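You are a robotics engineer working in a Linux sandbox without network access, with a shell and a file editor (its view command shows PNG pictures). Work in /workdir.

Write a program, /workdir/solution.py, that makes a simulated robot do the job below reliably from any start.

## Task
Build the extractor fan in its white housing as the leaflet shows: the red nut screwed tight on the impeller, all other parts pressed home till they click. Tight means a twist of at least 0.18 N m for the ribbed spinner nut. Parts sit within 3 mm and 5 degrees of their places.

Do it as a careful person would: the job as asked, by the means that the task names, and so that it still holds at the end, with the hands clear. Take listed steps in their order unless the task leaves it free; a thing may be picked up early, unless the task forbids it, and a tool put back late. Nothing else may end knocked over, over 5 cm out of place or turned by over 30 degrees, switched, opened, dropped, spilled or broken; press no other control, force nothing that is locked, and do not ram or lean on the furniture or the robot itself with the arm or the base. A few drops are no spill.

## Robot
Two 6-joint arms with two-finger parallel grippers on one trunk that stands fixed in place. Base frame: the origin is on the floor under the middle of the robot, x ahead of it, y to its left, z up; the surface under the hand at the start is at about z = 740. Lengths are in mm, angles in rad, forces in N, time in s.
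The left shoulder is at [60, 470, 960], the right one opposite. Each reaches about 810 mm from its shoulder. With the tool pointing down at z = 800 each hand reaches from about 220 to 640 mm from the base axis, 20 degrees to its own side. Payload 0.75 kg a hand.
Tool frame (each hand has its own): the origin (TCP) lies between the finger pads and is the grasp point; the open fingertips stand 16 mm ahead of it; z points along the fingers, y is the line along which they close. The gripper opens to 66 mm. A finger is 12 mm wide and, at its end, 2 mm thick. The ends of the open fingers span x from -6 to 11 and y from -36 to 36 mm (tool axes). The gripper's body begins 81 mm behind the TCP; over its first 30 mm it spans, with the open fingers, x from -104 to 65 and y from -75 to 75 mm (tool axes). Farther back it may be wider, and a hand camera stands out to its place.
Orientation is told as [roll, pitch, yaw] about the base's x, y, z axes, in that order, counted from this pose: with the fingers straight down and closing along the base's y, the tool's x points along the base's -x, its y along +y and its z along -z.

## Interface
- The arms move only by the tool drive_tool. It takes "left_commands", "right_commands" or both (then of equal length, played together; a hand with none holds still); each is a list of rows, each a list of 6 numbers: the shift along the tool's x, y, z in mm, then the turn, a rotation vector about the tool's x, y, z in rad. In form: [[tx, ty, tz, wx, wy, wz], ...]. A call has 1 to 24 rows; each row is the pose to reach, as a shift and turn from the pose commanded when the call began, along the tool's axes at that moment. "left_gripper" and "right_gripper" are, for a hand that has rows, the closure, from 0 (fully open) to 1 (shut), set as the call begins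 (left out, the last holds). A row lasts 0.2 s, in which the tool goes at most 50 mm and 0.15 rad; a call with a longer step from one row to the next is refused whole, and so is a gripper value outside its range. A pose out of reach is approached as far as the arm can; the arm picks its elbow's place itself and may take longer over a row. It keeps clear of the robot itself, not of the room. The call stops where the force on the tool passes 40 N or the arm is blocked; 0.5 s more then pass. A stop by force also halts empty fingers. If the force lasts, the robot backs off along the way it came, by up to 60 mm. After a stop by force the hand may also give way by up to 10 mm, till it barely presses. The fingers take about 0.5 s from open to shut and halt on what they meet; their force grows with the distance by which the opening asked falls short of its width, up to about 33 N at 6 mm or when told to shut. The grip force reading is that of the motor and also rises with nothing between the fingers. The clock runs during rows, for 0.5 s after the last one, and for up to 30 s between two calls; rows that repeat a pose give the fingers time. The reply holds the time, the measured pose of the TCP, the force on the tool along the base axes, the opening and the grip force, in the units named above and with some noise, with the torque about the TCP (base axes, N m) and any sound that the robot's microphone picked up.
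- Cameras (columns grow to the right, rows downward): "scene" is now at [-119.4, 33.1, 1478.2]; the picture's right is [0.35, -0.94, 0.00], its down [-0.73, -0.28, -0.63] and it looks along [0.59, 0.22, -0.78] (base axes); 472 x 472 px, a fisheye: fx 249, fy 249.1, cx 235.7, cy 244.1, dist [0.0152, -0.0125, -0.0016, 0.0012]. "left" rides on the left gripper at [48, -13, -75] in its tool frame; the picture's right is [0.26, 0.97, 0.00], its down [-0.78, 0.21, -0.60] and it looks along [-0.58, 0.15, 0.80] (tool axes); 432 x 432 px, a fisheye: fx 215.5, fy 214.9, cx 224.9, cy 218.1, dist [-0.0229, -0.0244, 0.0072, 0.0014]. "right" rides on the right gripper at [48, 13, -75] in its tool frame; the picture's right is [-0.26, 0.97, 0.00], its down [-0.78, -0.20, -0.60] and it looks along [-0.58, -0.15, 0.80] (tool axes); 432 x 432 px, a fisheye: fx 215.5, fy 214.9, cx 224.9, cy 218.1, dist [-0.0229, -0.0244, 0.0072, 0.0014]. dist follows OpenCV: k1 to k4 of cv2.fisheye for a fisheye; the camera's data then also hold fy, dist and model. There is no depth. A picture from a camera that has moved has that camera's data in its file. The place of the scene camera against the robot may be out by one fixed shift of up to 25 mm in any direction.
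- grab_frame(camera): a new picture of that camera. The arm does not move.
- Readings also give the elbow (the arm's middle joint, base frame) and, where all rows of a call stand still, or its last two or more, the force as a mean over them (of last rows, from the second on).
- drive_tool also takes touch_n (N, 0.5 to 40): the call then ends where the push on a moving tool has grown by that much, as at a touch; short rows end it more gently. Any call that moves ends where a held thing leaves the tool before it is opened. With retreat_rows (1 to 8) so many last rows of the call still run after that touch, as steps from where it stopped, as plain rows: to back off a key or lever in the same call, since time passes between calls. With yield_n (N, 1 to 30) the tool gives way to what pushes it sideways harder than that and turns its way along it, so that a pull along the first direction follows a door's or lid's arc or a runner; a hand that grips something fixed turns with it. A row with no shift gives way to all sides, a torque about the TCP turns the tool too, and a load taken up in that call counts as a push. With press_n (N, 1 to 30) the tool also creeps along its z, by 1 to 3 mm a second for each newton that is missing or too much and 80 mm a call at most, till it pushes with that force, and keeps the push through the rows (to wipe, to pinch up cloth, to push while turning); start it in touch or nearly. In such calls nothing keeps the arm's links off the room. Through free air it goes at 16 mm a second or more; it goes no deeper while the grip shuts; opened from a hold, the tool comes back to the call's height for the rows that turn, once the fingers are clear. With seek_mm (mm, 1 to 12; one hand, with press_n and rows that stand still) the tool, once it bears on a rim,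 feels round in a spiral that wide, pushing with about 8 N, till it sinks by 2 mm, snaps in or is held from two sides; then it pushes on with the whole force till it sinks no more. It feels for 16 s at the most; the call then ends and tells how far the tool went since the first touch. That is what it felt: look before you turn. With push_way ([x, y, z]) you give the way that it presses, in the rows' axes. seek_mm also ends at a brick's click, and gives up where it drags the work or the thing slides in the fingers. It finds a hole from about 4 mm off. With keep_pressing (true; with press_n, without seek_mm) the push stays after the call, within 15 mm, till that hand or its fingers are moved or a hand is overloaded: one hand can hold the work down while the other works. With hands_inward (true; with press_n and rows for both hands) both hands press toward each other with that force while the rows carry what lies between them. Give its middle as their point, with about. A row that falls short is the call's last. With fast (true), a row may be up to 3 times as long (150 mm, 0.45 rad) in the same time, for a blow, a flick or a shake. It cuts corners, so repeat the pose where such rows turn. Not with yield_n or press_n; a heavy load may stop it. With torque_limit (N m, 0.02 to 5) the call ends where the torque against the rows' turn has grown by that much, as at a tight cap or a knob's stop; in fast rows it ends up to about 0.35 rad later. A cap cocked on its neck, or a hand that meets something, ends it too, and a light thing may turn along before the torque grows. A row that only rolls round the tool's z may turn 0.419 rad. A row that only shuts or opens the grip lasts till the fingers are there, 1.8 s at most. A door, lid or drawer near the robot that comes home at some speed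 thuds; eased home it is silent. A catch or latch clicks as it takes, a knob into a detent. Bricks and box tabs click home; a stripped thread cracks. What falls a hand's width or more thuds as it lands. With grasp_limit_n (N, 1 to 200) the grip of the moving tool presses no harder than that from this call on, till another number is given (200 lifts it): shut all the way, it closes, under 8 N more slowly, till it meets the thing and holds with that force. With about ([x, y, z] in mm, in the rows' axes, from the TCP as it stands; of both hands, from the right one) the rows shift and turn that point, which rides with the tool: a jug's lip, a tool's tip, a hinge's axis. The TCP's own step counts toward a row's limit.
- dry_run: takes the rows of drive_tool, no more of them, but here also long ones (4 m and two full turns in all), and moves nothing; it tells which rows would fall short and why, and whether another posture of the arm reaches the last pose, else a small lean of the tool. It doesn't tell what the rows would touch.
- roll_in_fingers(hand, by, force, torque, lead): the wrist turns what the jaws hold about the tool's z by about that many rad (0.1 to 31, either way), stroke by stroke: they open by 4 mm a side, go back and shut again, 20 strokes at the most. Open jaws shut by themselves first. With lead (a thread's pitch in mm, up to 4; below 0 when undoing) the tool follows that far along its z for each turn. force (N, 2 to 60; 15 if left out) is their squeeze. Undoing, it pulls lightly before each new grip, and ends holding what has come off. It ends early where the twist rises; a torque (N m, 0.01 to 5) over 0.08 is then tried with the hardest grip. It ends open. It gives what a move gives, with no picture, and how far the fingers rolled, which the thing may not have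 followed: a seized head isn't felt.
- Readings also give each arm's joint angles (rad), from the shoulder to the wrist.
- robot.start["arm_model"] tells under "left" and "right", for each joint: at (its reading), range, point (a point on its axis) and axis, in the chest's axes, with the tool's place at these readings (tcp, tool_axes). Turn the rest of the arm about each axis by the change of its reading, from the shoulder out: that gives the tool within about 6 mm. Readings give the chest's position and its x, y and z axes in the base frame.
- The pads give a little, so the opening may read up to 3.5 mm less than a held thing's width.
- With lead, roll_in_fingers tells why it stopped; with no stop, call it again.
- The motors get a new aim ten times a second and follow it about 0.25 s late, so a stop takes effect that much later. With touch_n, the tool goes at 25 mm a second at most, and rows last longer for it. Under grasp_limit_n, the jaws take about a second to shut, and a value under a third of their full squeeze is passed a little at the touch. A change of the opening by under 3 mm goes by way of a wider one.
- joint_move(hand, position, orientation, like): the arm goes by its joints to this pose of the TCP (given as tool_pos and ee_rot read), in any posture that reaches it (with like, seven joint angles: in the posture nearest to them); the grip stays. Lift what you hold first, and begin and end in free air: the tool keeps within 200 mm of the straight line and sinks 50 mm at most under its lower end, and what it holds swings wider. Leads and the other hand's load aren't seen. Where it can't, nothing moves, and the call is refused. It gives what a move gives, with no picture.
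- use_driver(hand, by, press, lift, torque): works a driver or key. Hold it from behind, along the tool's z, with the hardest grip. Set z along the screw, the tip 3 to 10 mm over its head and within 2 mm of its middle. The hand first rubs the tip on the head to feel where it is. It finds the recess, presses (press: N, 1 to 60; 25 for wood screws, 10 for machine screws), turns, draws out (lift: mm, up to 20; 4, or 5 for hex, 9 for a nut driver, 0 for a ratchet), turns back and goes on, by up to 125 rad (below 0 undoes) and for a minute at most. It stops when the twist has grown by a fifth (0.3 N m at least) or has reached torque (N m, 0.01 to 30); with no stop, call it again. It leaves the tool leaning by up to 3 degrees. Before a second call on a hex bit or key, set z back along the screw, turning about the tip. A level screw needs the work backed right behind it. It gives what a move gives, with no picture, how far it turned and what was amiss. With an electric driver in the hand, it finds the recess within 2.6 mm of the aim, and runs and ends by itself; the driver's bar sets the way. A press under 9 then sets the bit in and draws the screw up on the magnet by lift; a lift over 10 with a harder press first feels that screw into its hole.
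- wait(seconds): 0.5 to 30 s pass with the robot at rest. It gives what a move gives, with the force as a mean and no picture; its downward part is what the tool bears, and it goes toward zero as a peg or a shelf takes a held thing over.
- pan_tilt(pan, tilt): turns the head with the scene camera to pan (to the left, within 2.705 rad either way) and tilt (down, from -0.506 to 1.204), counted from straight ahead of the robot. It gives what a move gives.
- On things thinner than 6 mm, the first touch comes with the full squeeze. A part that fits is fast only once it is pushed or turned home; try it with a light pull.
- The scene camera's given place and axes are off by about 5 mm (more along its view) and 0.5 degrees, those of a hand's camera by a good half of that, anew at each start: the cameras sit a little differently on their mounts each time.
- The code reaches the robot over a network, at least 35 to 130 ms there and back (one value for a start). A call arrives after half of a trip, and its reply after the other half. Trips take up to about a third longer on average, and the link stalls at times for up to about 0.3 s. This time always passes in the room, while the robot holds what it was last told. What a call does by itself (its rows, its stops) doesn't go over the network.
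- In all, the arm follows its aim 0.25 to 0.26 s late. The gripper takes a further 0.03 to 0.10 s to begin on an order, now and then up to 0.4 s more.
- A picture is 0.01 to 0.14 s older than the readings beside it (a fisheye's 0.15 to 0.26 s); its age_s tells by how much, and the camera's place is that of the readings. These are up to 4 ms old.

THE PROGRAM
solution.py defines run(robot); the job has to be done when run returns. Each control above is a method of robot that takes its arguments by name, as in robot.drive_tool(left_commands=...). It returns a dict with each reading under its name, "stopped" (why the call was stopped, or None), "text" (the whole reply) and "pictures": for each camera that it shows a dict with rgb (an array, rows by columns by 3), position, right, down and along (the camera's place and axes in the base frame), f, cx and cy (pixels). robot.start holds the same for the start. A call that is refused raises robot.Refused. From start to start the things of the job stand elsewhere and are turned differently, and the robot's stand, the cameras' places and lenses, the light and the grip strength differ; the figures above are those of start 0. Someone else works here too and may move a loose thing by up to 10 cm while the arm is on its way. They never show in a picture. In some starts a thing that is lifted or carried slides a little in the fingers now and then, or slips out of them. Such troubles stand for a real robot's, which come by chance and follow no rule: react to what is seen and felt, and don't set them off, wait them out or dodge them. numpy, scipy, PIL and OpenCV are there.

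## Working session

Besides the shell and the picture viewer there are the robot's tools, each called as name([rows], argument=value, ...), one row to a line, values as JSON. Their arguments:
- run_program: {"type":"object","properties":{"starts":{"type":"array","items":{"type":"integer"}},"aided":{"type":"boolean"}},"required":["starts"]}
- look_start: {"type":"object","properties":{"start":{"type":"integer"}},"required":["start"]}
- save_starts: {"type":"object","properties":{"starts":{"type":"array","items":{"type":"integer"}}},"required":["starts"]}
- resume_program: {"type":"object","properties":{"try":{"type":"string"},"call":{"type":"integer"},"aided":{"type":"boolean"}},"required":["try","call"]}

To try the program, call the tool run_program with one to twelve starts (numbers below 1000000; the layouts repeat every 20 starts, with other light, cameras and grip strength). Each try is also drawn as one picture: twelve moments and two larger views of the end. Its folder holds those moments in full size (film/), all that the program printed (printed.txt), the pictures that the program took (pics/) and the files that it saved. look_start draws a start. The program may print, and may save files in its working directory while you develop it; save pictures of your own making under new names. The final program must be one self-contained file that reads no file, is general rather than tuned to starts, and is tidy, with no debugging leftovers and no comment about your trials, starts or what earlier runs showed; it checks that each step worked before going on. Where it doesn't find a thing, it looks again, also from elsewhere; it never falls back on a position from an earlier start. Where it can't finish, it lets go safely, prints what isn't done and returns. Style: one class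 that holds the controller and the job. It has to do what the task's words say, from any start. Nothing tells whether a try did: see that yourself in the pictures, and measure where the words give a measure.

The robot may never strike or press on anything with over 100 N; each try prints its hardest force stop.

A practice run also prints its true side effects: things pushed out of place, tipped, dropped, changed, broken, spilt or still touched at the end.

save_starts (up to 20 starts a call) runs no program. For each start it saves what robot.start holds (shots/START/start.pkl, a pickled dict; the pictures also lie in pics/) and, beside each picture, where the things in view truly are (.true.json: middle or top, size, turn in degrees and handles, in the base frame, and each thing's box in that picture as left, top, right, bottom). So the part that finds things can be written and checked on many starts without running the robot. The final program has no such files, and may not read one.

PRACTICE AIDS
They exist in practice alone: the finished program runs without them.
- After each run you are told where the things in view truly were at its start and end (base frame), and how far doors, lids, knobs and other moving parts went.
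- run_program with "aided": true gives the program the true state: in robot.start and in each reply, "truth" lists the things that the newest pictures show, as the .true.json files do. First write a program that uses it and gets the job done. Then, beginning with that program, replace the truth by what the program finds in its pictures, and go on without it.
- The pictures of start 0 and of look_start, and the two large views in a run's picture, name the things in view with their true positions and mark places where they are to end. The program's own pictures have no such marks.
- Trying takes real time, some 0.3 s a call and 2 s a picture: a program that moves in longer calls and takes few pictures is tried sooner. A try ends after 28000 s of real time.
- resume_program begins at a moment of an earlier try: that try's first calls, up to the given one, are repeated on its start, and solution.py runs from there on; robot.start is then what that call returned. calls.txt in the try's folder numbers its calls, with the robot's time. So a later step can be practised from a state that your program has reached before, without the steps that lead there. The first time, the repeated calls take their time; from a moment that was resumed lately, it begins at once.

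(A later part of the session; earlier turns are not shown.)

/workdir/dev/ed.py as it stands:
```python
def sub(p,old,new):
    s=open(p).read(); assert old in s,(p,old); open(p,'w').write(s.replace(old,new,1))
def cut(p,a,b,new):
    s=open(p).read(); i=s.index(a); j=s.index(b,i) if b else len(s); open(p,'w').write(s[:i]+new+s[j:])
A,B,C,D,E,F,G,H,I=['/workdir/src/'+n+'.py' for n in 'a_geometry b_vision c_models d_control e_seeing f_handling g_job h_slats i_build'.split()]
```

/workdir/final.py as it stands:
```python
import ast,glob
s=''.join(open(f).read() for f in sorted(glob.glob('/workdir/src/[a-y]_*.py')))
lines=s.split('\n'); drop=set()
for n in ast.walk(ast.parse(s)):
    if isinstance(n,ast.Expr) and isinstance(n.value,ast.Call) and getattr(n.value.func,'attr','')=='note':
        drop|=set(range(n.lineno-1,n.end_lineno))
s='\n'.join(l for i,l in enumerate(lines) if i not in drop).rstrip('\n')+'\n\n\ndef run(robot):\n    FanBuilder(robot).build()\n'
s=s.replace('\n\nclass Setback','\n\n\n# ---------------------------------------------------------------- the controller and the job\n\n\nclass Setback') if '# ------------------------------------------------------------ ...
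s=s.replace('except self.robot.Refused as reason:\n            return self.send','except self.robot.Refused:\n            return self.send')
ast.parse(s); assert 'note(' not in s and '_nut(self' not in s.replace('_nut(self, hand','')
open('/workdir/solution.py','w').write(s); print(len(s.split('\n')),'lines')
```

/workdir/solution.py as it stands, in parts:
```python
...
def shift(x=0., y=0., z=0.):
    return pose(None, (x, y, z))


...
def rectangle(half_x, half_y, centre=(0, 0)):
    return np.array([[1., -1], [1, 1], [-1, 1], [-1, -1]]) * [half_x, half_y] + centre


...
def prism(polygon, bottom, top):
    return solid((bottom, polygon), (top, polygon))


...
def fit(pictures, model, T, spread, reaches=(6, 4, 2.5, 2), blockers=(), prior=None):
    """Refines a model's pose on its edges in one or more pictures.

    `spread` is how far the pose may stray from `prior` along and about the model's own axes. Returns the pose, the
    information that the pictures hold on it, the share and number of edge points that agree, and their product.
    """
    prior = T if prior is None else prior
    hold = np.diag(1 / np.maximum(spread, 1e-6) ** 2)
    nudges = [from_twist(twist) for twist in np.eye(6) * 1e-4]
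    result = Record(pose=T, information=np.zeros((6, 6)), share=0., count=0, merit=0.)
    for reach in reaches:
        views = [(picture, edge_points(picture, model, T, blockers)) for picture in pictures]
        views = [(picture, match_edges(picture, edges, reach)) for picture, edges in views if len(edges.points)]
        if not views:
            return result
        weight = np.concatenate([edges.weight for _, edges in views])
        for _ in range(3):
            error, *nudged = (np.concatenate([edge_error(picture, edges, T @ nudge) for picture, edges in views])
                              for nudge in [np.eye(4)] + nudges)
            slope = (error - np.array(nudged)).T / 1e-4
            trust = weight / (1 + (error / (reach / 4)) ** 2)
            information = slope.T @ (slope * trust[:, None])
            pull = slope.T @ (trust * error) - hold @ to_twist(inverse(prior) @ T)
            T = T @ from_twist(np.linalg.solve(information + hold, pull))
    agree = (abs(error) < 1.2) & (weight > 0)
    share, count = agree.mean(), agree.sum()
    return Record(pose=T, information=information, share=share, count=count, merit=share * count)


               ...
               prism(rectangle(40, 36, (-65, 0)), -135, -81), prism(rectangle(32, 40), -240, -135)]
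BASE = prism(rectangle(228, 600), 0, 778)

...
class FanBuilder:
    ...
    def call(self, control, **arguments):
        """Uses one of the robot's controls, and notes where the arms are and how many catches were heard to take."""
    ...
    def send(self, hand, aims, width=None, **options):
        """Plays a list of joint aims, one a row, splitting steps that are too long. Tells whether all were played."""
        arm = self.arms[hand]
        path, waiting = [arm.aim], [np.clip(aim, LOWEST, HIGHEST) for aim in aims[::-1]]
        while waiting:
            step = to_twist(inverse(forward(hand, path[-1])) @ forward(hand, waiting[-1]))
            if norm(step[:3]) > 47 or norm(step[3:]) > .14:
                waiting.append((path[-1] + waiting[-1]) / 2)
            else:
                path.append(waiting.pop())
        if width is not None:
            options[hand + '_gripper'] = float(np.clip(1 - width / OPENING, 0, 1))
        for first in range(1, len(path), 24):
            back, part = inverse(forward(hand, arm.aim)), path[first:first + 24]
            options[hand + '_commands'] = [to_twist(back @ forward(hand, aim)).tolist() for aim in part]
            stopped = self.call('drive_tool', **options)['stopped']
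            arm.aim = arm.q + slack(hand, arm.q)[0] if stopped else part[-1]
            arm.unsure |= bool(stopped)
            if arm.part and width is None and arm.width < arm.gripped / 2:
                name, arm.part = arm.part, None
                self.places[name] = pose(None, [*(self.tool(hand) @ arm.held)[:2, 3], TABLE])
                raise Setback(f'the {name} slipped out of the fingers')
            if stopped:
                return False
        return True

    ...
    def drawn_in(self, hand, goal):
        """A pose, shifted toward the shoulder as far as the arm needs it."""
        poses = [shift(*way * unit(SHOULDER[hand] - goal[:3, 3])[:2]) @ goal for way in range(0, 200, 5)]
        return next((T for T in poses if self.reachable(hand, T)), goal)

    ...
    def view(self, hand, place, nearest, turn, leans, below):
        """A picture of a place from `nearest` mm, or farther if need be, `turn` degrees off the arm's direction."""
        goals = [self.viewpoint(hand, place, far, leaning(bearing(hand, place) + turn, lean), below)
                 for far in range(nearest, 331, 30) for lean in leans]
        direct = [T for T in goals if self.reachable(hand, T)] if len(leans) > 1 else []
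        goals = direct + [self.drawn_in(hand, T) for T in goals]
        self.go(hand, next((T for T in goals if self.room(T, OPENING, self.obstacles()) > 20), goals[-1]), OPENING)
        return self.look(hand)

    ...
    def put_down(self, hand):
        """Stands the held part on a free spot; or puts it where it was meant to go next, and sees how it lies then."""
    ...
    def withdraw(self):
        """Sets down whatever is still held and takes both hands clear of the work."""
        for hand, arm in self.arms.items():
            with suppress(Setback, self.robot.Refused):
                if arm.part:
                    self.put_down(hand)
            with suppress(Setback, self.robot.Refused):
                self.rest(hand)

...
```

```bash
cd /workdir; cat > dev/x.py <<'EOF'
from ed import *
sub(D, """            stopped = self.call('drive_tool', **options)['stopped']
""", """            reply = self.call('drive_tool', **options)
            stopped = bool(reply['stopped']) or 'out of reach' in reply['text']
""")
sub(D, "            arm.unsure |= bool(stopped)\n", "            arm.unsure |= stopped\n")
sub(E, """        goals = direct + [self.drawn_in(hand, T) for T in goals]
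""", """        goals = [shift(x=max(BASE_EDGE + 15 - T[0, 3], 0)) @ T for T in direct + [self.drawn_in(hand, T) for T in goals]]
""")
sub(E, """        goals = [shift(x=max(BASE_EDGE + 15 - T[0, 3], 0)) @ T for T in direct + [self.drawn_in(hand, T) for T in goals]]
""", """        goals = direct + [self.drawn_in(hand, T) for T in goals]
        goals = [shift(x=max(BASE_EDGE + 15 - T[0, 3], 0)) @ T for T in goals]
""")
sub(C, "BASE = prism(rectangle(228, 600), 0, 778)", "BASE_EDGE = 228.\nBASE = prism(rectangle(BASE_EDGE, 600), 0, 778)")
sub(I, """            with suppress(Setback, self.robot.Refused):
                if arm.part:
                    self.put_down(hand)
""", """            for _ in range(3):
                with suppress(Setback, self.robot.Refused):
                    if arm.part:
                        self.put_down(hand)
""")
EOF
cd dev && python3 x.py; cd ..; python3 final.py && python3 dev/lint.py && awk 'length>120{print FNR": "$0}' solution.py; python3 -c "import solution" && cp solution.py bak/final_086.py && diff bak/final_085.py solution.py; grep -l "out of reach" runs/0[6-8]*/log.txt
```

```text
2238 lines
unused top []
unused meth ['__init__']
unknown self set()
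unused fields []
529c529,530
< BASE = prism(rectangle(228, 600), 0, 778)
---
> BASE_EDGE = 228.
> BASE = prism(rectangle(BASE_EDGE, 600), 0, 778)
938c939,940
<             stopped = self.call('drive_tool', **options)['stopped']
---
>             reply = self.call('drive_tool', **options)
>             stopped = bool(reply['stopped']) or 'out of reach' in reply['text']
940c942
<             arm.unsure |= bool(stopped)
---
>             arm.unsure |= stopped
1245a1248
>         goals = [shift(x=max(BASE_EDGE + 15 - T[0, 3], 0)) @ T for T in goals]
2214,2216c2217,2220
<             with suppress(Setback, self.robot.Refused):
<                 if arm.part:
<                     self.put_down(hand)
---
>             for _ in range(3):
>                 with suppress(Setback, self.robot.Refused):
>                     if arm.part:
>                         self.put_down(hand)
```

run_program(starts=[302,303,304,305,307,308,309,310])

```text
start 302: the program ran to its end; ended at 1627 s after 1112 calls; force stops 0; side effects: none; picture: runs/086_start302/film.png
truly, at the start (base frame, mm): fan impeller middle [651.0, 189.0, 753.0], turned -113.0 degrees; fan motor middle [534.0, 205.0, 776.0], turned -59.0 degrees; timer module middle [638.0, -372.0, 752.0], turned -58.0 degrees; switch module middle [671.0, -430.0, 752.0], turned -81.0 degrees; fan cover middle [588.0, -229.0, 761.0], turned -86.0 degrees; grille slat middle [555.0, 383.0, 760.0], turned -121.0 degrees; grille slat middle [579.0, 369.0, 760.0], turned -121.0 degrees; grille slat middle [603.0, 355.0, 760.0], turned -121.0 degrees; grille slat middle [627.0, 340.0, 760.0], turned -121.0 degrees; grille slat middle [651.0, 326.0, 760.0], turned -121.0 degrees
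truly, at the end (base frame, mm): fan impeller middle [580.0, -1.0, 801.0], turned 108.0 degrees; fan motor middle [580.0, 0.0, 786.0], turned -140.0 degrees; ribbed spinner nut middle [580.0, 0.0, 822.0], turned 166.0 degrees; timer module middle [580.0, -72.0, 818.0], turned -89.0 degrees; fan cover middle [580.0, 0.0, 827.0], turned -90.0 degrees; grille slat middle [618.0, 0.0, 846.0], turned 90.0 degrees; grille slat middle [599.0, 0.0, 846.0], turned 90.0 degrees; grille slat middle [580.0, 0.0, 846.0], turned 90.0 degrees; grille slat middle [561.0, 0.0, 846.0], turned 90.0 degrees; grille slat middle [542.0, 0.0, 846.0], turned 90.0 degrees; slat stand middle [599.0, 357.0, 748.0], turned -121.0 degrees
The fan is built.

start 303: the program ran to its end; ended at 1589 s after 1096 calls; force stops 1, the hardest at 40 N; side effects: none; picture: runs/086_start303/film.png
truly, at the start (base frame, mm): fan impeller middle [550.0, 193.0, 753.0], turned -76.0 degrees; fan motor middle [397.0, 137.0, 776.0], turned -95.0 degrees; ribbed spinner nut middle [404.0, -409.0, 748.0], turned -70.0 degrees; capacitor middle [672.0, -396.0, 752.0], turned -99.0 degrees; timer module middle [498.0, -428.0, 752.0], turned -73.0 degrees; switch module middle [713.0, -339.0, 752.0], turned -69.0 degrees; fan cover middle [511.0, -204.0, 761.0], turned -104.0 degrees; grille slat middle [494.0, 354.0, 760.0], turned -103.0 degrees; grille slat middle [522.0, 348.0, 760.0], turned -103.0 degrees; grille slat middle [549.0, 342.0, 760.0], turned -103.0 degrees; grille slat middle [576.0, 335.0, 760.0], turned -103.0 degrees; grille slat middle [604.0, 329.0, 760.0], turned -103.0 degrees; slat stand middle [549.0, 342.0, 748.0], turned -103.0 degrees
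truly, at the end (base frame, mm): fan impeller middle [581.0, 1.0, 801.0], turned -133.0 degrees; ribbed spinner nut middle [580.0, 0.0, 822.0], turned -76.0 degrees; timer module middle [580.0, -72.0, 818.0], turned -89.0 degrees; fan cover middle [580.0, 0.0, 827.0], turned -90.0 degrees; grille slat middle [618.0, 0.0, 846.0], turned -90.0 degrees; grille slat middle [599.0, 0.0, 846.0], turned -90.0 degrees; grille slat middle [580.0, 0.0, 846.0], turned -90.0 degrees; grille slat middle [561.0, 0.0, 846.0], turned -90.0 degrees; grille slat middle [542.0, 0.0, 846.0], turned -90.0 degrees; slat stand middle [546.0, 342.0, 748.0], turned -103.0 degrees
The fan is built.

start 304: the program ran to its end; ended at 1584 s after 1104 calls; force stops 0; side effects: none; picture: runs/086_start304/film.png
truly, at the start (base frame, mm): fan impeller middle [560.0, 175.0, 753.0], turned -88.0 degrees; fan motor middle [417.0, 179.0, 776.0], turned -74.0 degrees; ribbed spinner nut middle [391.0, -360.0, 748.0], turned -59.0 degrees; capacitor middle [448.0, -386.0, 752.0], turned -88.0 degrees; timer module middle [640.0, -405.0, 752.0], turned -90.0 degrees; switch module middle [726.0, -288.0, 752.0], turned -116.0 degrees; fan cover middle [551.0, -243.0, 761.0], turned -76.0 degrees; grille slat middle [527.0, 391.0, 760.0], turned -115.0 degrees; grille slat middle [552.0, 380.0, 760.0], turned -115.0 degrees; grille slat middle [577.0, 368.0, 760.0], turned -115.0 degrees; grille slat middle [603.0, 356.0, 760.0], turned -115.0 degrees; grille slat middle [628.0, 345.0, 760.0], turned -115.0 degrees
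truly, at the end (base frame, mm): fan impeller middle [581.0, 0.0, 801.0], turned 177.0 degrees; ribbed spinner nut middle [580.0, 0.0, 822.0], turned -85.0 degrees; timer module middle [580.0, -72.0, 818.0], turned -89.0 degrees; fan cover middle [580.0, 0.0, 827.0], turned -90.0 degrees; grille slat middle [618.0, 0.0, 846.0], turned 90.0 degrees; grille slat middle [599.0, 0.0, 846.0], turned 90.0 degrees; grille slat middle [580.0, 0.0, 846.0], turned 90.0 degrees; grille slat middle [561.0, 0.0, 846.0], turned 90.0 degrees; grille slat middle [542.0, 0.0, 846.0], turned 90.0 degrees; slat stand middle [575.0, 370.0, 748.0], turned -115.0 degrees
Trying again: the third slat slipped out of the fingers.
The fan is built.

start 305: the program ran to its end; ended at 1433 s after 1033 calls; force stops 0; side effects: none; picture: runs/086_start305/film.png
truly, at the start (base frame, mm): fan impeller middle [561.0, 208.0, 753.0], turned -117.0 degrees; fan motor middle [459.0, 61.0, 776.0], turned -72.0 degrees; ribbed spinner nut middle [376.0, -372.0, 748.0], turned -111.0 degrees; capacitor middle [532.0, -397.0, 752.0], turned -100.0 degrees; timer module middle [757.0, -319.0, 752.0], turned -91.0 degrees; switch module middle [655.0, -440.0, 752.0], turned -73.0 degrees; fan cover middle [523.0, -222.0, 761.0], turned -81.0 degrees; grille slat middle [554.0, 354.0, 760.0], turned -58.0 degrees; grille slat middle [577.0, 369.0, 760.0], turned -58.0 degrees; grille slat middle [601.0, 384.0, 760.0], turned -58.0 degrees; grille slat middle [625.0, 399.0, 760.0], turned -58.0 degrees; grille slat middle [649.0, 414.0, 760.0], turned -58.0 degrees
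truly, at the end (base frame, mm): fan impeller middle [582.0, 0.0, 801.0], turned 159.0 degrees; ribbed spinner nut middle [580.0, 0.0, 822.0], turned -161.0 degrees; timer module middle [580.0, -72.0, 818.0], turned -89.0 degrees; fan cover middle [580.0, 0.0, 827.0], turned -90.0 degrees; grille slat middle [618.0, 0.0, 846.0], turned -90.0 degrees; grille slat middle [599.0, 0.0, 846.0], turned -90.0 degrees; grille slat middle [580.0, 0.0, 846.0], turned -90.0 degrees; grille slat middle [561.0, 0.0, 846.0], turned -90.0 degrees; grille slat middle [542.0, 0.0, 846.0], turned -90.0 degrees; slat stand middle [598.0, 383.0, 748.0], turned -58.0 degrees
The fan is built.

start 307: the program ran to its end; ended at 1518 s after 1105 calls; force stops 0; side effects: none; picture: runs/086_start307/film.png
truly, at the start (base frame, mm): fan impeller middle [634.0, 221.0, 753.0], turned -95.0 degrees; fan motor middle [489.0, 127.0, 776.0], turned -55.0 degrees; ribbed spinner nut middle [434.0, -409.0, 748.0], turned -57.0 degrees; timer module middle [681.0, -298.0, 752.0], turned -94.0 degrees; switch module middle [722.0, -343.0, 752.0], turned -117.0 degrees; fan cover middle [537.0, -240.0, 761.0], turned -84.0 degrees; grille slat middle [408.0, 335.0, 760.0], turned -77.0 degrees; grille slat middle [435.0, 342.0, 760.0], turned -77.0 degrees; grille slat middle [462.0, 348.0, 760.0], turned -77.0 degrees; grille slat middle [489.0, 354.0, 760.0], turned -77.0 degrees; grille slat middle [517.0, 360.0, 760.0], turned -77.0 degrees
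truly, at the end (base frame, mm): fan impeller middle [579.0, -1.0, 801.0], turned 89.0 degrees; ribbed spinner nut middle [580.0, 0.0, 822.0], turned -170.0 degrees; timer module middle [580.0, -72.0, 819.0], turned -90.0 degrees; fan cover middle [580.0, 0.0, 827.0], turned -90.0 degrees; grille slat middle [618.0, 0.0, 846.0], turned -90.0 degrees; grille slat middle [599.0, 0.0, 846.0], turned -90.0 degrees; grille slat middle [580.0, 0.0, 846.0], turned -90.0 degrees; grille slat middle [561.0, 0.0, 846.0], turned -90.0 degrees; grille slat middle [542.0, 0.0, 846.0], turned -90.0 degrees; slat stand middle [460.0, 347.0, 748.0], turned -77.0 degrees
The fan is built.

start 308: the program ran to its end; ended at 1733 s after 1243 calls; force stops 0; side effects: none; picture: runs/086_start308/film.png
truly, at the start (base frame, mm): fan impeller middle [555.0, 232.0, 753.0], turned -86.0 degrees; fan motor middle [451.0, 178.0, 776.0], turned -79.0 degrees; ribbed spinner nut middle [491.0, -397.0, 748.0], turned -116.0 degrees; capacitor middle [434.0, -290.0, 752.0], turned -112.0 degrees; timer module middle [590.0, -433.0, 752.0], turned -109.0 degrees; switch module middle [775.0, -362.0, 752.0], turned -121.0 degrees; fan cover middle [575.0, -225.0, 761.0], turned -74.0 degrees; grille slat middle [549.0, 373.0, 760.0], turned -91.0 degrees; grille slat middle [577.0, 372.0, 760.0], turned -91.0 degrees; grille slat middle [605.0, 371.0, 760.0], turned -91.0 degrees; grille slat middle [633.0, 371.0, 760.0], turned -91.0 degrees; grille slat middle [661.0, 370.0, 760.0], turned -91.0 degrees; slat stand middle [605.0, 371.0, 748.0], turned -91.0 degrees
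truly, at the end (base frame, mm): fan impeller middle [581.0, 1.0, 801.0], turned -134.0 degrees; ribbed spinner nut middle [580.0, 0.0, 822.0], turned -168.0 degrees; timer module middle [580.0, -72.0, 818.0], turned -91.0 degrees; fan cover middle [580.0, 0.0, 827.0], turned -90.0 degrees; grille slat middle [618.0, 0.0, 846.0], turned -90.0 degrees; grille slat middle [599.0, 0.0, 846.0], turned -90.0 degrees; grille slat middle [580.0, 0.0, 846.0], turned -90.0 degrees; grille slat middle [561.0, 0.0, 846.0], turned -90.0 degrees; grille slat middle [542.0, 0.0, 846.0], turned -90.0 degrees; slat stand middle [602.0, 371.0, 748.0], turned -91.0 degrees
Trying again: the fourth slat caught on the rim of a slot.
Trying again: the fourth slat caught on the rim of a slot.
Trying again: the fourth slat caught on the rim of a slot.
Trying again: the fourth slat caught on the rim of a slot.
Trying again: the fourth slat caught on the rim of a slot.
The fan is built.

start 309: the program ran to its end; ended at 2176 s after 1541 calls; force stops 0; side effects: none; picture: runs/086_start309/film.png
truly, at the start (base frame, mm): fan impeller middle [620.0, 240.0, 753.0], turned -80.0 degrees; fan motor middle [513.0, 134.0, 776.0], turned -71.0 degrees; ribbed spinner nut middle [397.0, -253.0, 748.0], turned -79.0 degrees; capacitor middle [516.0, -436.0, 752.0], turned -98.0 degrees; timer module middle [632.0, -430.0, 752.0], turned -112.0 degrees; switch module middle [717.0, -394.0, 752.0], turned -102.0 degrees; fan cover middle [588.0, -231.0, 761.0], turned -68.0 degrees; grille slat middle [565.0, 393.0, 760.0], turned -99.0 degrees; grille slat middle [593.0, 389.0, 760.0], turned -99.0 degrees; grille slat middle [620.0, 384.0, 760.0], turned -99.0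 degrees; grille slat middle [648.0, 379.0, 760.0], turned -99.0 degrees; grille slat middle [675.0, 375.0, 760.0], turned -99.0 degrees
truly, at the end (base frame, mm): ribbed spinner nut middle [580.0, 0.0, 822.0], turned -177.0 degrees; timer module middle [580.0, -72.0, 819.0], turned -89.0 degrees; fan cover middle [580.0, 0.0, 827.0], turned -90.0 degrees; grille slat middle [618.0, 0.0, 846.0], turned -90.0 degrees; grille slat middle [599.0, 0.0, 846.0], turned 90.0 degrees; grille slat middle [580.0, 0.0, 846.0], turned 90.0 degrees; grille slat middle [542.0, 0.0, 846.0], turned 90.0 degrees; grille slat middle [544.0, -6.0, 808.0], turned -91.0 degrees; slat stand middle [618.0, 385.0, 748.0], turned -101.0 degrees
Trying again: the fifth slat caught on the rim of a slot.
Trying again: the fifth slat caught on the rim of a slot.
Trying again: the fifth slat caught on the rim of a slot.
Trying again: the fifth slat is not in its slots.
Trying again: the fifth slat did not come along.
The fan is built.

start 310: the program ran to its end; ended at 1577 s after 1084 calls; force stops 0; side effects: none; picture: runs/086_start310/film.png
truly, at the start (base frame, mm): fan impeller middle [641.0, 214.0, 753.0], turned -91.0 degrees; fan motor middle [539.0, 224.0, 776.0], turned -73.0 degrees; capacitor middle [438.0, -391.0, 752.0], turned -72.0 degrees; timer module middle [601.0, -375.0, 752.0], turned -90.0 degrees; switch module middle [726.0, -370.0, 752.0], turned -123.0 degrees; fan cover middle [552.0, -248.0, 761.0], turned -93.0 degrees; grille slat middle [426.0, 335.0, 760.0], turned -67.0 degrees; grille slat middle [452.0, 346.0, 760.0], turned -67.0 degrees; grille slat middle [477.0, 357.0, 760.0], turned -67.0 degrees; grille slat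 middle [503.0, 368.0, 760.0], turned -67.0 degrees; grille slat middle [529.0, 379.0, 760.0], turned -67.0 degrees; slat stand middle [477.0, 357.0, 748.0], turned -67.0 degrees
truly, at the end (base frame, mm): fan impeller middle [581.0, 0.0, 801.0], turned -160.0 degrees; ribbed spinner nut middle [580.0, 0.0, 822.0], turned 149.0 degrees; timer module middle [580.0, -72.0, 818.0], turned -90.0 degrees; fan cover middle [580.0, 0.0, 827.0], turned -90.0 degrees; grille slat middle [618.0, 0.0, 846.0], turned -90.0 degrees; grille slat middle [599.0, 0.0, 846.0], turned -90.0 degrees; grille slat middle [580.0, 0.0, 846.0], turned -90.0 degrees; grille slat middle [561.0, 0.0, 846.0], turned -90.0 degrees; grille slat middle [542.0, 0.0, 846.0], turned -90.0 degrees; slat stand middle [478.0, 357.0, 748.0], turned -67.0 degrees
Trying again: the cover slipped out of the fingers.
The fan is built.
```

```bash
cd /workdir; ls runs | tail -12; ls runs/086_start309; cat runs/086_start309/printed.txt; wc -l src/*.py solution.py; cat src/h_slats.py
```

```text
085_start220
085_start221
085_start226
085_start231
086_start302
086_start303
086_start304
086_start305
086_start307
086_start308
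086_start309
086_start310
calls.txt
film
film.png
pics
printed.txt
solution.py
Trying again: the fifth slat caught on the rim of a slot.
Trying again: the fifth slat caught on the rim of a slot.
Trying again: the fifth slat caught on the rim of a slot.
Trying again: the fifth slat is not in its slots.
Trying again: the fifth slat did not come along.
The fan is built.
   198 src/a_geometry.py
   307 src/b_vision.py
   323 src/c_models.py
   255 src/d_control.py
   277 src/e_seeing.py
   367 src/f_handling.py
   140 src/g_job.py
   310 src/h_slats.py
    85 src/i_build.py
  2237 solution.py
  4499 total

    # ------------------------------------------------------------ the slats

    def least_sway(self, hand, slat, held, elbow):
        """By how many degrees a held slat has to tip about its length for the hand to reach this place; or None."""
        for sway in sorted(range(-20, 21, 2), key=abs):
            tool = tipped(slat, sway, 0, 10) @ inverse(held)
            if all(self.reachable(hand, shift(z=z) @ tool, elbow=elbow) for z in (0, 25)):
                return sway

    def slat_seat(self, hand):
        """The held slat's pose in its slots, tipped as far as the arm's reach demands."""
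        arm = self.arms[hand]
        seat = self.housing @ shift(*JOBS[arm.part].seat)
        sway = self.least_sway(hand, tipped(seat, 0, DIP), arm.held, .53)
        return tipped(seat, 20 if sway is None else sway, 0)

    def slat_grips(self, name):
        """The grips with which a slat can be put in, each after its cost in tipping and stretching, cheapest first."""
        job, grips = JOBS[name], []
        seat = self.housing @ shift(*job.seat)
        for lean, along in product(job.leans, (0, 15, 30, 49)):
            held = slat_grip(lean, along)
            sway = self.least_sway(job.hand, seat, held, .55)
            if sway is not None:
                stretch = max(.92 - self.motor_angles(job.hand, tipped(seat, sway, 0) @ inverse(held))[2], 0)
                grips.append((abs(sway) + 25 * stretch + along / 12 + abs(lean - 48) / 20, held))
        return sorted(grips, key=lambda grip: grip[0])

    def plan_slat(self, name):
        """The best grip on the next slat in the stand; or None."""
        hand, options = JOBS[name].hand, []
        notch = self.places['stand'] @ shift(NOTCHES[self.stock[0]], 0, 10)
        for (cost, held), start in product(self.slat_grips(name), turns(2, 2 * np.pi)):
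            sway = self.least_sway(hand, notch @ start, held, .45)
            goal = tipped(notch @ start, sway or 0, 0, 14) @ inverse(held)
            if sway is not None and self.room(goal, 22, self.obstacles(['stand'])) > 12:
                grip = Record(hand=hand, goal=goal, held=held, across=5, width=22, square=not sway, then=None)
                options.append((cost + abs(sway) + abs(wrap(heading_of(goal) + 90, 360)) / 90, grip))
        return min(options, key=lambda option: option[0])[1] if options else None

    def lift_slat(self, name, grip):
        """Shuts the fingers on a slat and raises it; if they are askew to it, only lightly till it is free to turn."""
        hand, arm = grip.hand, self.arms[grip.hand]
        self.bear(hand, rest=0)
        self.set_jaws(hand, 0 if grip.square else grip.across - 1.5, 4, grasp_limit_n=200)
        self.note('gripped', name, arm.width, to_twist(grip.held) * [1, 1, 1, 57, 57, 57], grip.square)
        self.places[name] = self.tool(hand) @ grip.held
        self.lift(hand, 30, 8)
        self.set_jaws(hand, 0, 2)
        if not -3 < arm.width - grip.across < 1:
            self.set_jaws(hand, grip.width)
            self.lift(hand, 30)
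            raise Setback(f'the {name} did not come along')
        del self.places[name]
        arm.part, arm.gripped, arm.held, arm.then = name, arm.width, grip.held, grip.then

    def draw_slat(self, name):
        """Draws the next slat out of the stand, or finds that anew."""
        grip = 'stand' in self.places and self.plan_slat(name)
        if not grip:
            self.locate('stand')
        elif self.close_in(grip.hand, 'stand', grip.goal, grip.width, (80, 30, 6, 0)) is not None:
            self.stock = self.stock[1:]
            self.lift_slat(name, grip)

    def fetch_slat(self, name):
        """Gets a slat into the hand that puts it in: one that has got away, or else the next in the stand."""
        for _ in range(8):
            holder = next((hand for hand in HANDS if self.arms[hand].part), None)
            if holder == JOBS[name].hand and self.arms[holder].then is None:
                return
            if holder:
                self.hand_over(holder)
            elif name in self.places:
                self.retrieve_slat(name)
            elif self.stock:
                self.draw_slat(name)
            else:
                self.find_slat(name)
        raise Setback(f'the {name} could not be picked up')

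    def slat_ends(self, name, seat, cameras):
        """How high a slat's left and right ends stand over their places, or None if it isn't seen at its slots.

        A slat that is still held can only have turned about the grip.
        """
        hand = JOBS[name].hand
        arm = self.arms[hand]
        if arm.part:
            along = apply(inverse(arm.held), TIP)[1]
            pivot = pose(seat[:3, :3], apply(self.tool(hand) @ arm.held, [0, along, 0]))
            guesses = [tipped(pivot, 0, pitch) @ shift(y=-along) for pitch in (*range(-8, 9, 2), 11, 14, 17)]
            found = self.measure(name, guesses, cameras, [.6, 1.5, 1, .04, .003, .003], reaches=(5, 3, 2, 1.5))
        else:
            guesses = loose_in_slots(seat, (2, 6, 10, 14))
            found = self.measure(name, guesses[:1], cameras, [.6, 1.5, 2, .04, .003, .003], guesses[1:])
        return None if found is None else apply(inverse(seat) @ found, [[0, 60, 0], [0, -60, 0]])[:, 2]

    def slat_is_down(self, name):
        self.rest('left')
        self.watch('right', self.places[name][:3, 3], [])
        ends = self.slat_ends(name, self.places[name], ['right'])
        return ends is not None and ends.max() < 4

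    def dip_slat(self, hand, seat):
        """Dips the held slat's far end into its slot, and slides it on till the near end drops in too.

        A slat whose far end misses the slot turns in the fingers till it lies flat on the rim.
        """
        arm = self.arms[hand]
        rim, dipped = JOBS[arm.part].rim, tipped(seat, 0, DIP)
        for aside in (.5, -1, 2):
            start = shift(aside, 3.3) @ dipped
            self.approach(hand, start, rim + 6, point=(0, -60, 0))
            height = self.lower(hand, start, 5, 2.5, step=2.5)
            self.note('dipped', self.offset(hand, seat))
            if not rim - .7 < height < rim + 3:
                break
            arm.held = tipped(arm.held, 0, -DIP * ramp(height, rim + 3, rim + 1))
        if height > 5:
            self.step_to(hand, shift(z=height - 2) @ self.swung(hand, dipped, 2.5), 2.5)
        self.sweep(hand, dipped, 2.5, 5, pull=12)

    def insert_slat(self, hand):
        """Brings the held slat into its slots, far enough for it to stay there when let go."""
        name = self.arms[hand].part
        job = JOBS[name]
        for out in (0, 0, 1.3, -1.3):
            self.present(hand, self.slat_seat(hand))
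            seat = self.slat_seat(hand)
            aim = shift(x=out) @ seat
            self.dip_slat(hand, aim)
            for until, limit in ((4, job.limit), (1, job.limit + 3)):
                self.lower(hand, aim, until, limit, 2.5)
                self.bear(hand, 2.5)
                ends, offset = self.slat_ends(name, seat, [OTHER[hand]]), self.offset(hand, seat)
                self.note('ends', ends, offset[:3], np.degrees(self.arms[hand].q[2]))
                low, high = (offset[2], offset[2] + 7) if ends is None else sorted(ends)
                if low > -4 and high < job.rim - 2.5 and abs(offset[0]) < 4:
                    return
                if low <= -4 or high > job.rim - .5:
                    break
            self.lift(hand, 22 - min(low, 0), 5)
        raise Setback(f'the {name} did not go into its slots')

    def at_slots(self, name):
        """Whether a slat, as last seen, stands in or on its own slots."""
        if name not in self.places:
            return False
        T = inverse(self.housing @ shift(*JOBS[name].seat)) @ self.places[name]
        return upright(T) and (abs(apply(T, [[0, 60, 0], [0, -60, 0]])) < [3, 69, 16]).all()

    def fit_slat(self, name):
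        """Takes a slat to its slots, and sees to it that both of its ends are down in them."""
        job = JOBS[name]
        seat = self.housing @ shift(*job.seat)
        if name in self.places and not self.at_slots(name):
            self.find_slat(name)
        if self.at_slots(name):
            self.rest(job.hand)
            self.watch(OTHER[job.hand], seat[:3, 3], [])
        else:
            self.fetch_slat(name)
            self.insert_slat(job.hand)
            self.release(job.hand)
        ends = self.slat_ends(name, seat, HANDS)
        self.note('ends', ends)
        if ends is None:
            self.places[name] = pose(None, [*seat[:2, 3], TABLE])
            raise Setback(f'the {name} is not in its slots')
        self.places[name] = seat
        if ends.max() > job.rim - 3:
            self.press(name, 4., drag=9 * np.sign(ends[1] - ends[0]))
            raise Setback(f'the {name} caught on the rim of a slot')

    # ------------------------------------------------------------ a slat that has got away

    def spot_slat(self, hand, near, distance, within, likely):
        """Looks at a place from three sides; gives the score and pose of what most seems to be a stray slat there.

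        The pictures are lined up with each other on the stand or the cover.
        """
        pictures = [self.view(hand, near, distance, turn, range(lean, 55, 8), 30)
                    for turn, lean in ((-70, 26), (0, -6), (70, 26))]
        mark = min({'stand', 'cover'} & set(self.places), key=lambda name: norm(self.places[name][:3, 3] - near))
        for picture in pictures:
            seen = fit([picture], self.model(mark), self.places[mark], np.array([3, 3, 3, .01, .01, .03]),
                       (9, 6, 4, 2.5, 1.5))
            self.note('mark', mark, seen.share, seen.count, to_twist(inverse(self.places[mark]) @ seen.pose) * [1, 1, 1, 57, 57, 57])
            if convincing(mark, seen, .8) and seen.count > 60:
                picture.pose = self.places[mark] @ inverse(seen.pose) @ picture.pose
            picture.classes = colour_classes(picture, TABLE)
        score, found = stray_slat(pictures, near, within, self.pieces(), likely)
        self.note('stray', hand, near, score, found, None if found is None else found[:3, 2])
        return score, found

    def find_slat(self, name):
        """Looks for a slat where it dropped, then about the stand and the housing, and closely at what may be it."""
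        last, stand = self.places.pop(name, self.housing), self.places.get('stand', shift(500, 300))
        likely = loose_in_slots(self.housing @ shift(*JOBS[name].seat), (2, 14))
        for hand, T in (('left', last), ('left', stand), ('right', self.housing), ('left', shift(640, 170)),
                        ('left', shift(420, 130)), ('right', shift(520, -150))):
            score, found = self.spot_slat(hand, np.r_[T[:2, 3], TABLE + 40], 270, 180, likely)
            if score > 35:
                score, found = self.spot_slat(hand, apply(found, [0, 0, 10]), 200, 70, [found])
            if score > 65:
                self.places[name] = found
                return
        raise Setback(f'the {name} was not found')

    def plan_retrieval(self, name):
        """A grip on a stray slat: one to put it in with, or else one from which it can be handed over; or None."""
        job, place, things, options = JOBS[name], self.places[name], self.pieces(), []
        kinds = [(cost, job.hand, held, 5, None) for cost, held in self.slat_grips(name)]
        kinds += [(60 + 40 * (hand == job.hand) + abs(lean - 35) / 10 - along / 5, hand, slat_grip(lean, along, flat),
                   20 if flat else 5, place)
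                  for hand, lean, along, flat in product(HANDS, (50, 40, 28, 15, 0), (48, 25, 0), (False, True))]
        slants = [(sway, 0) for sway in (0, 8, -8, 18, -18)]
        slants += [(0, askew) for askew in (15, -15, 30, -30, 42, -42) if foot(MODELS[name], place) < TABLE + 5]
        for (cost, hand, held, across, then), turn, (sway, askew) in product(kinds, SLAT_TURNS, slants):
            goal = tipped(place @ turn, sway, 0, 10) @ inverse(held)
            goal = turned(goal, rot_z(np.radians(askew)), apply(goal, [3, 0, 12]))
            from_above = goal[2, 2] <= -.35 and abs(goal[2, 1]) <= .55
            if not (from_above and all(self.reachable(hand, shift(z=z) @ goal) for z in (0, 30))):
                continue
            if askew and clearance(apply(goal @ held, skin([MODELS[name].hull])), self.pieces([name])) < 1:
                continue
            for spare in (17, 9):
                width = across + spare + abs(askew) * 3 // 4
                points = hand_skin(width)
                tips = np.concatenate([apply(shift(z=z) @ goal, points[points[:, 2] > -15]) for z in (0, 12)])
                room = min(clearance(tips, things), tips[:, 2].min() - TABLE,
                           clearance(apply(goal, points[points[:, 2] <= -15]), things) - 7)
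                if room > -1:
                    options.append((cost + abs(sway) + abs(askew) / 2 - 3 * min(room, 4) - spare,
                                    Record(hand=hand, goal=goal, held=held, across=across, width=width, square=not sway,
                                           then=None if then is None else place @ turn)))
        return next((grip for _, grip in sorted(options, key=lambda option: option[0])
                     if grip.then is None or self.plan_handover(grip.hand, name, grip.held)), None)

    def retrieve_slat(self, name):
        """Picks up a stray slat; if the hands can't get at it yet, it is left to be the last."""
        grip = self.plan_retrieval(name)
        self.note('retrieval', grip and (grip.hand, grip.across, grip.width, grip.square, grip.then is None, _fmt(grip.goal)))
        if not grip and self.stock and SLATS[-1] not in self.places:
            self.places[SLATS[-1]] = self.places.pop(name)
        elif not grip:
            self.find_slat(name)
        else:
            goal = self.close_in(grip.hand, name, grip.goal, grip.width, (70, 30, 6, 0))
            if goal is not None:
                if grip.across > 5:
                    self.move(grip.hand, shift(z=-2) @ goal, force=1.)
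                self.lift_slat(name, grip)

    def plan_handover(self, giver, name, held):
        """A slat's pose in the air, and the grips of both hands on it there; or None."""
        taker, obstacles = OTHER[giver], self.obstacles([name])
        if taker == JOBS[name].hand:
            grips = [grip for _, grip in self.slat_grips(name)]
        else:
            grips = [slat_grip(lean, 48) @ SLAT_TURNS[1] for lean in (55, 45)]
        stances = sorted(product(range(-60, 61, 15), (0, 20, -20), (0, 20, -20)), key=lambda angles: norm(angles))
        slats = [tipped(pose(rot_z(np.radians(yaw)), [410, 0, 910]), roll, pitch) for roll, pitch, yaw in stances]
        offers = [(slat, given) for slat, given in product(slats, [held @ turn for turn in SLAT_TURNS])
                  if (slat @ inverse(given))[2, 2] < -.3 and self.reachable(giver, slat @ inverse(given), .4)]
        for taken, (slat, given) in product(grips, offers):
            tool, goals = slat @ inverse(given), [slat @ shift(z=z) @ inverse(taken) for z in (0, 25, 50)]
            if all(self.reachable(taker, goal, .4) for goal in goals) and self.room(tool, 44, obstacles) > 20:
                others = obstacles + [(body, tool) for body in finger_bodies(44) + HAND_BODIES]
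                if all(self.room(goal, 32, others) > 14 for goal in goals):
                    return Record(slat=slat, given=given, taken=taken)

    def hand_over(self, giver):
        """Passes the held slat to the other hand, which sees where it is; or, failing that, puts it down."""
        taker, arm = OTHER[giver], self.arms[giver]
        name, other = arm.part, self.arms[taker]
        plan = self.plan_handover(giver, name, arm.held)
        if not plan:
            return self.put_down(giver)
        self.rest(taker)
        self.go(giver, plan.slat @ inverse(plan.given), speed=25)
        self.bear(giver)
        slat, pictures = self.tool(giver) @ plan.given, []
        self.go(taker, slat @ shift(z=50) @ inverse(plan.taken), 32, first=False)
        for height in (25, 0):
            pictures.append(self.look(taker))
            guesses = [tipped(shift(z=z) @ slat, 0, pitch) @ shift(y=y)
                       for z, pitch, y in product((0, -5, 5), (0, -7, 7), (0, -8, 8))]
            seen = max((fit_stray(pictures, guess, []) for guess in guesses), key=lambda found: found.merit)
            self.note('offered', seen.share, seen.count, to_twist(inverse(slat) @ seen.pose) * [1, 1, 1, 57, 57, 57])
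            slat = seen.pose
            if not convincing(name, seen):
                break
            self.move(taker, slat @ shift(z=height) @ inverse(plan.taken), 10)
        if convincing(name, seen) and self.settle(taker, slat @ inverse(plan.taken), 1., 1., .02) < 3:
            self.bear(taker, rest=0)
            self.set_jaws(taker, 0, 4, grasp_limit_n=200)
        self.note('taken', other.width)
        if 2 < other.width < 6:
            arm.part, leaving = None, giver
            other.part, other.gripped, other.held, other.then = name, other.width, plan.taken, None
        else:
            leaving = taker
        self.set_jaws(leaving, 44 if leaving == giver else 32)
        self.move(leaving, self.tool(leaving) @ shift(z=-70))
        self.rest(leaving)
        if arm.part:
            self.put_down(giver)
```

```bash
cd /workdir; cat src/i_build.py; ls runs/086_start309/film; ls runs/086_start309/pics | tail -60
```

```text
    # ------------------------------------------------------------ the job

    def take_stock(self):
        """Finds all loose things before any is moved, since the hands have to keep clear of them."""
        on_right, on_left = ('cover', 'nut', 'capacitor', 'timer', 'switch'), ('stand', 'impeller', 'motor')
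        self.survey('right', on_right)
        self.rest('right')
        self.survey('left', on_left)
        for name in (on_right + on_left) * 2:
            with suppress(Setback):
                if name not in self.places:
                    self.locate(name)

    def place_part(self, name):
        """Takes a part to its seat and leaves it there, unless it has dropped into that by itself."""
        hand = JOBS[name].hand
        if self.setbacks and not any(arm.part for arm in self.arms.values()):
            self.locate(name)
        if not self.in_seat(name):
            seat = self.fetch(name)
            self.present(hand, seat)
            if name == 'nut':
                self.start_nut(hand, seat)
            else:
                self.insert(hand, seat)
                self.release(hand)
        height = (self.places[name] - self.housing)[2, 3] if name == 'nut' else JOBS[name].seat[2]
        self.places[name] = self.housing @ shift(*JOBS[name].seat[:2], height)

    def fit_part(self, name):
        """Puts one part in and makes it fast, going on from wherever an earlier attempt left off."""
        if name not in self.seated:
            if name in SLATS:
                self.fit_slat(name)
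            else:
                self.place_part(name)
            self.seated.append(name)
            self.note('checkpoint', name.split()[0] + 'in')
        if name == 'nut':
            self.tighten_nut(JOBS[name].hand)
        elif name in ('capacitor', 'timer', 'switch') + SLATS:
            self.press(name, 10. if name in SLATS else FIRMLY)
        if name == SLATS[-1]:
            self.press('cover', FIRMLY)
        self.press_home(name)

    def fit_all(self):
        """Fits the parts in the leaflet's order, each with a few attempts."""
        for name in JOBS:
            self.setbacks = self.headroom = 0
            while name not in self.done:
                try:
                    self.fit_part(name)
                    self.done.append(name)
                    self.note('RESULT', name, self.catches)
                    self.note('checkpoint', name.split()[0])
                except (Setback, self.robot.Refused) as reason:
                    self.note('Setback', reason)
                    self.setbacks += 1
                    if self.setbacks > 5:
                        raise
                    print(f'Trying again: {reason}.')

    def withdraw(self):
        """Sets down whatever is still held and takes both hands clear of the work."""
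        for hand, arm in self.arms.items():
            for _ in range(3):
                with suppress(Setback, self.robot.Refused):
                    if arm.part:
                        self.put_down(hand)
            with suppress(Setback, self.robot.Refused):
                self.rest(hand)

    def build(self):
        """Does the whole job, or as much of it as can be done, and says which."""
        try:
            self.learn_arms()
            self.take_stock()
            self.note('checkpoint', 'survey')
            self.fit_all()
            print('The fan is built.')
        except (Setback, self.robot.Refused) as reason:
            print(f'Stopped: {reason}. Not done:', ', '.join(name for name in JOBS if name not in self.done))
        self.withdraw()
00_0s.png
01_54s.png
02_122s.png
03_215s.png
04_333s.png
05_519s.png
06_796s.png
07_980s.png
08_1205s.png
09_1482s.png
10_1840s.png
11_2176s.png
718_right.json
718_right.png
731_left.json
731_left.png
734_left.json
734_left.png
737_left.json
737_left.png
753_left.json
753_left.png
755_right.json
755_right.png
770_right.json
770_right.png
775_left.json
775_left.png
777_right.json
777_right.png
793_left.json
793_left.png
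796_left.json
796_left.png
799_left.json
799_left.png
815_left.json
815_left.png
817_right.json
817_right.png
837_right.json
837_right.png
842_left.json
842_left.png
844_right.json
844_right.png
889_left.json
889_left.png
892_left.json
892_left.png
895_left.json
895_left.png
912_left.json
912_left.png
914_right.json
914_right.png
932_right.json
932_right.png
937_left.json
937_left.png
939_right.json
939_right.png
954_left.json
954_left.png
957_left.json
957_left.png
960_left.json
960_left.png
980_left.json
980_left.png
982_right.json
982_right.png
```

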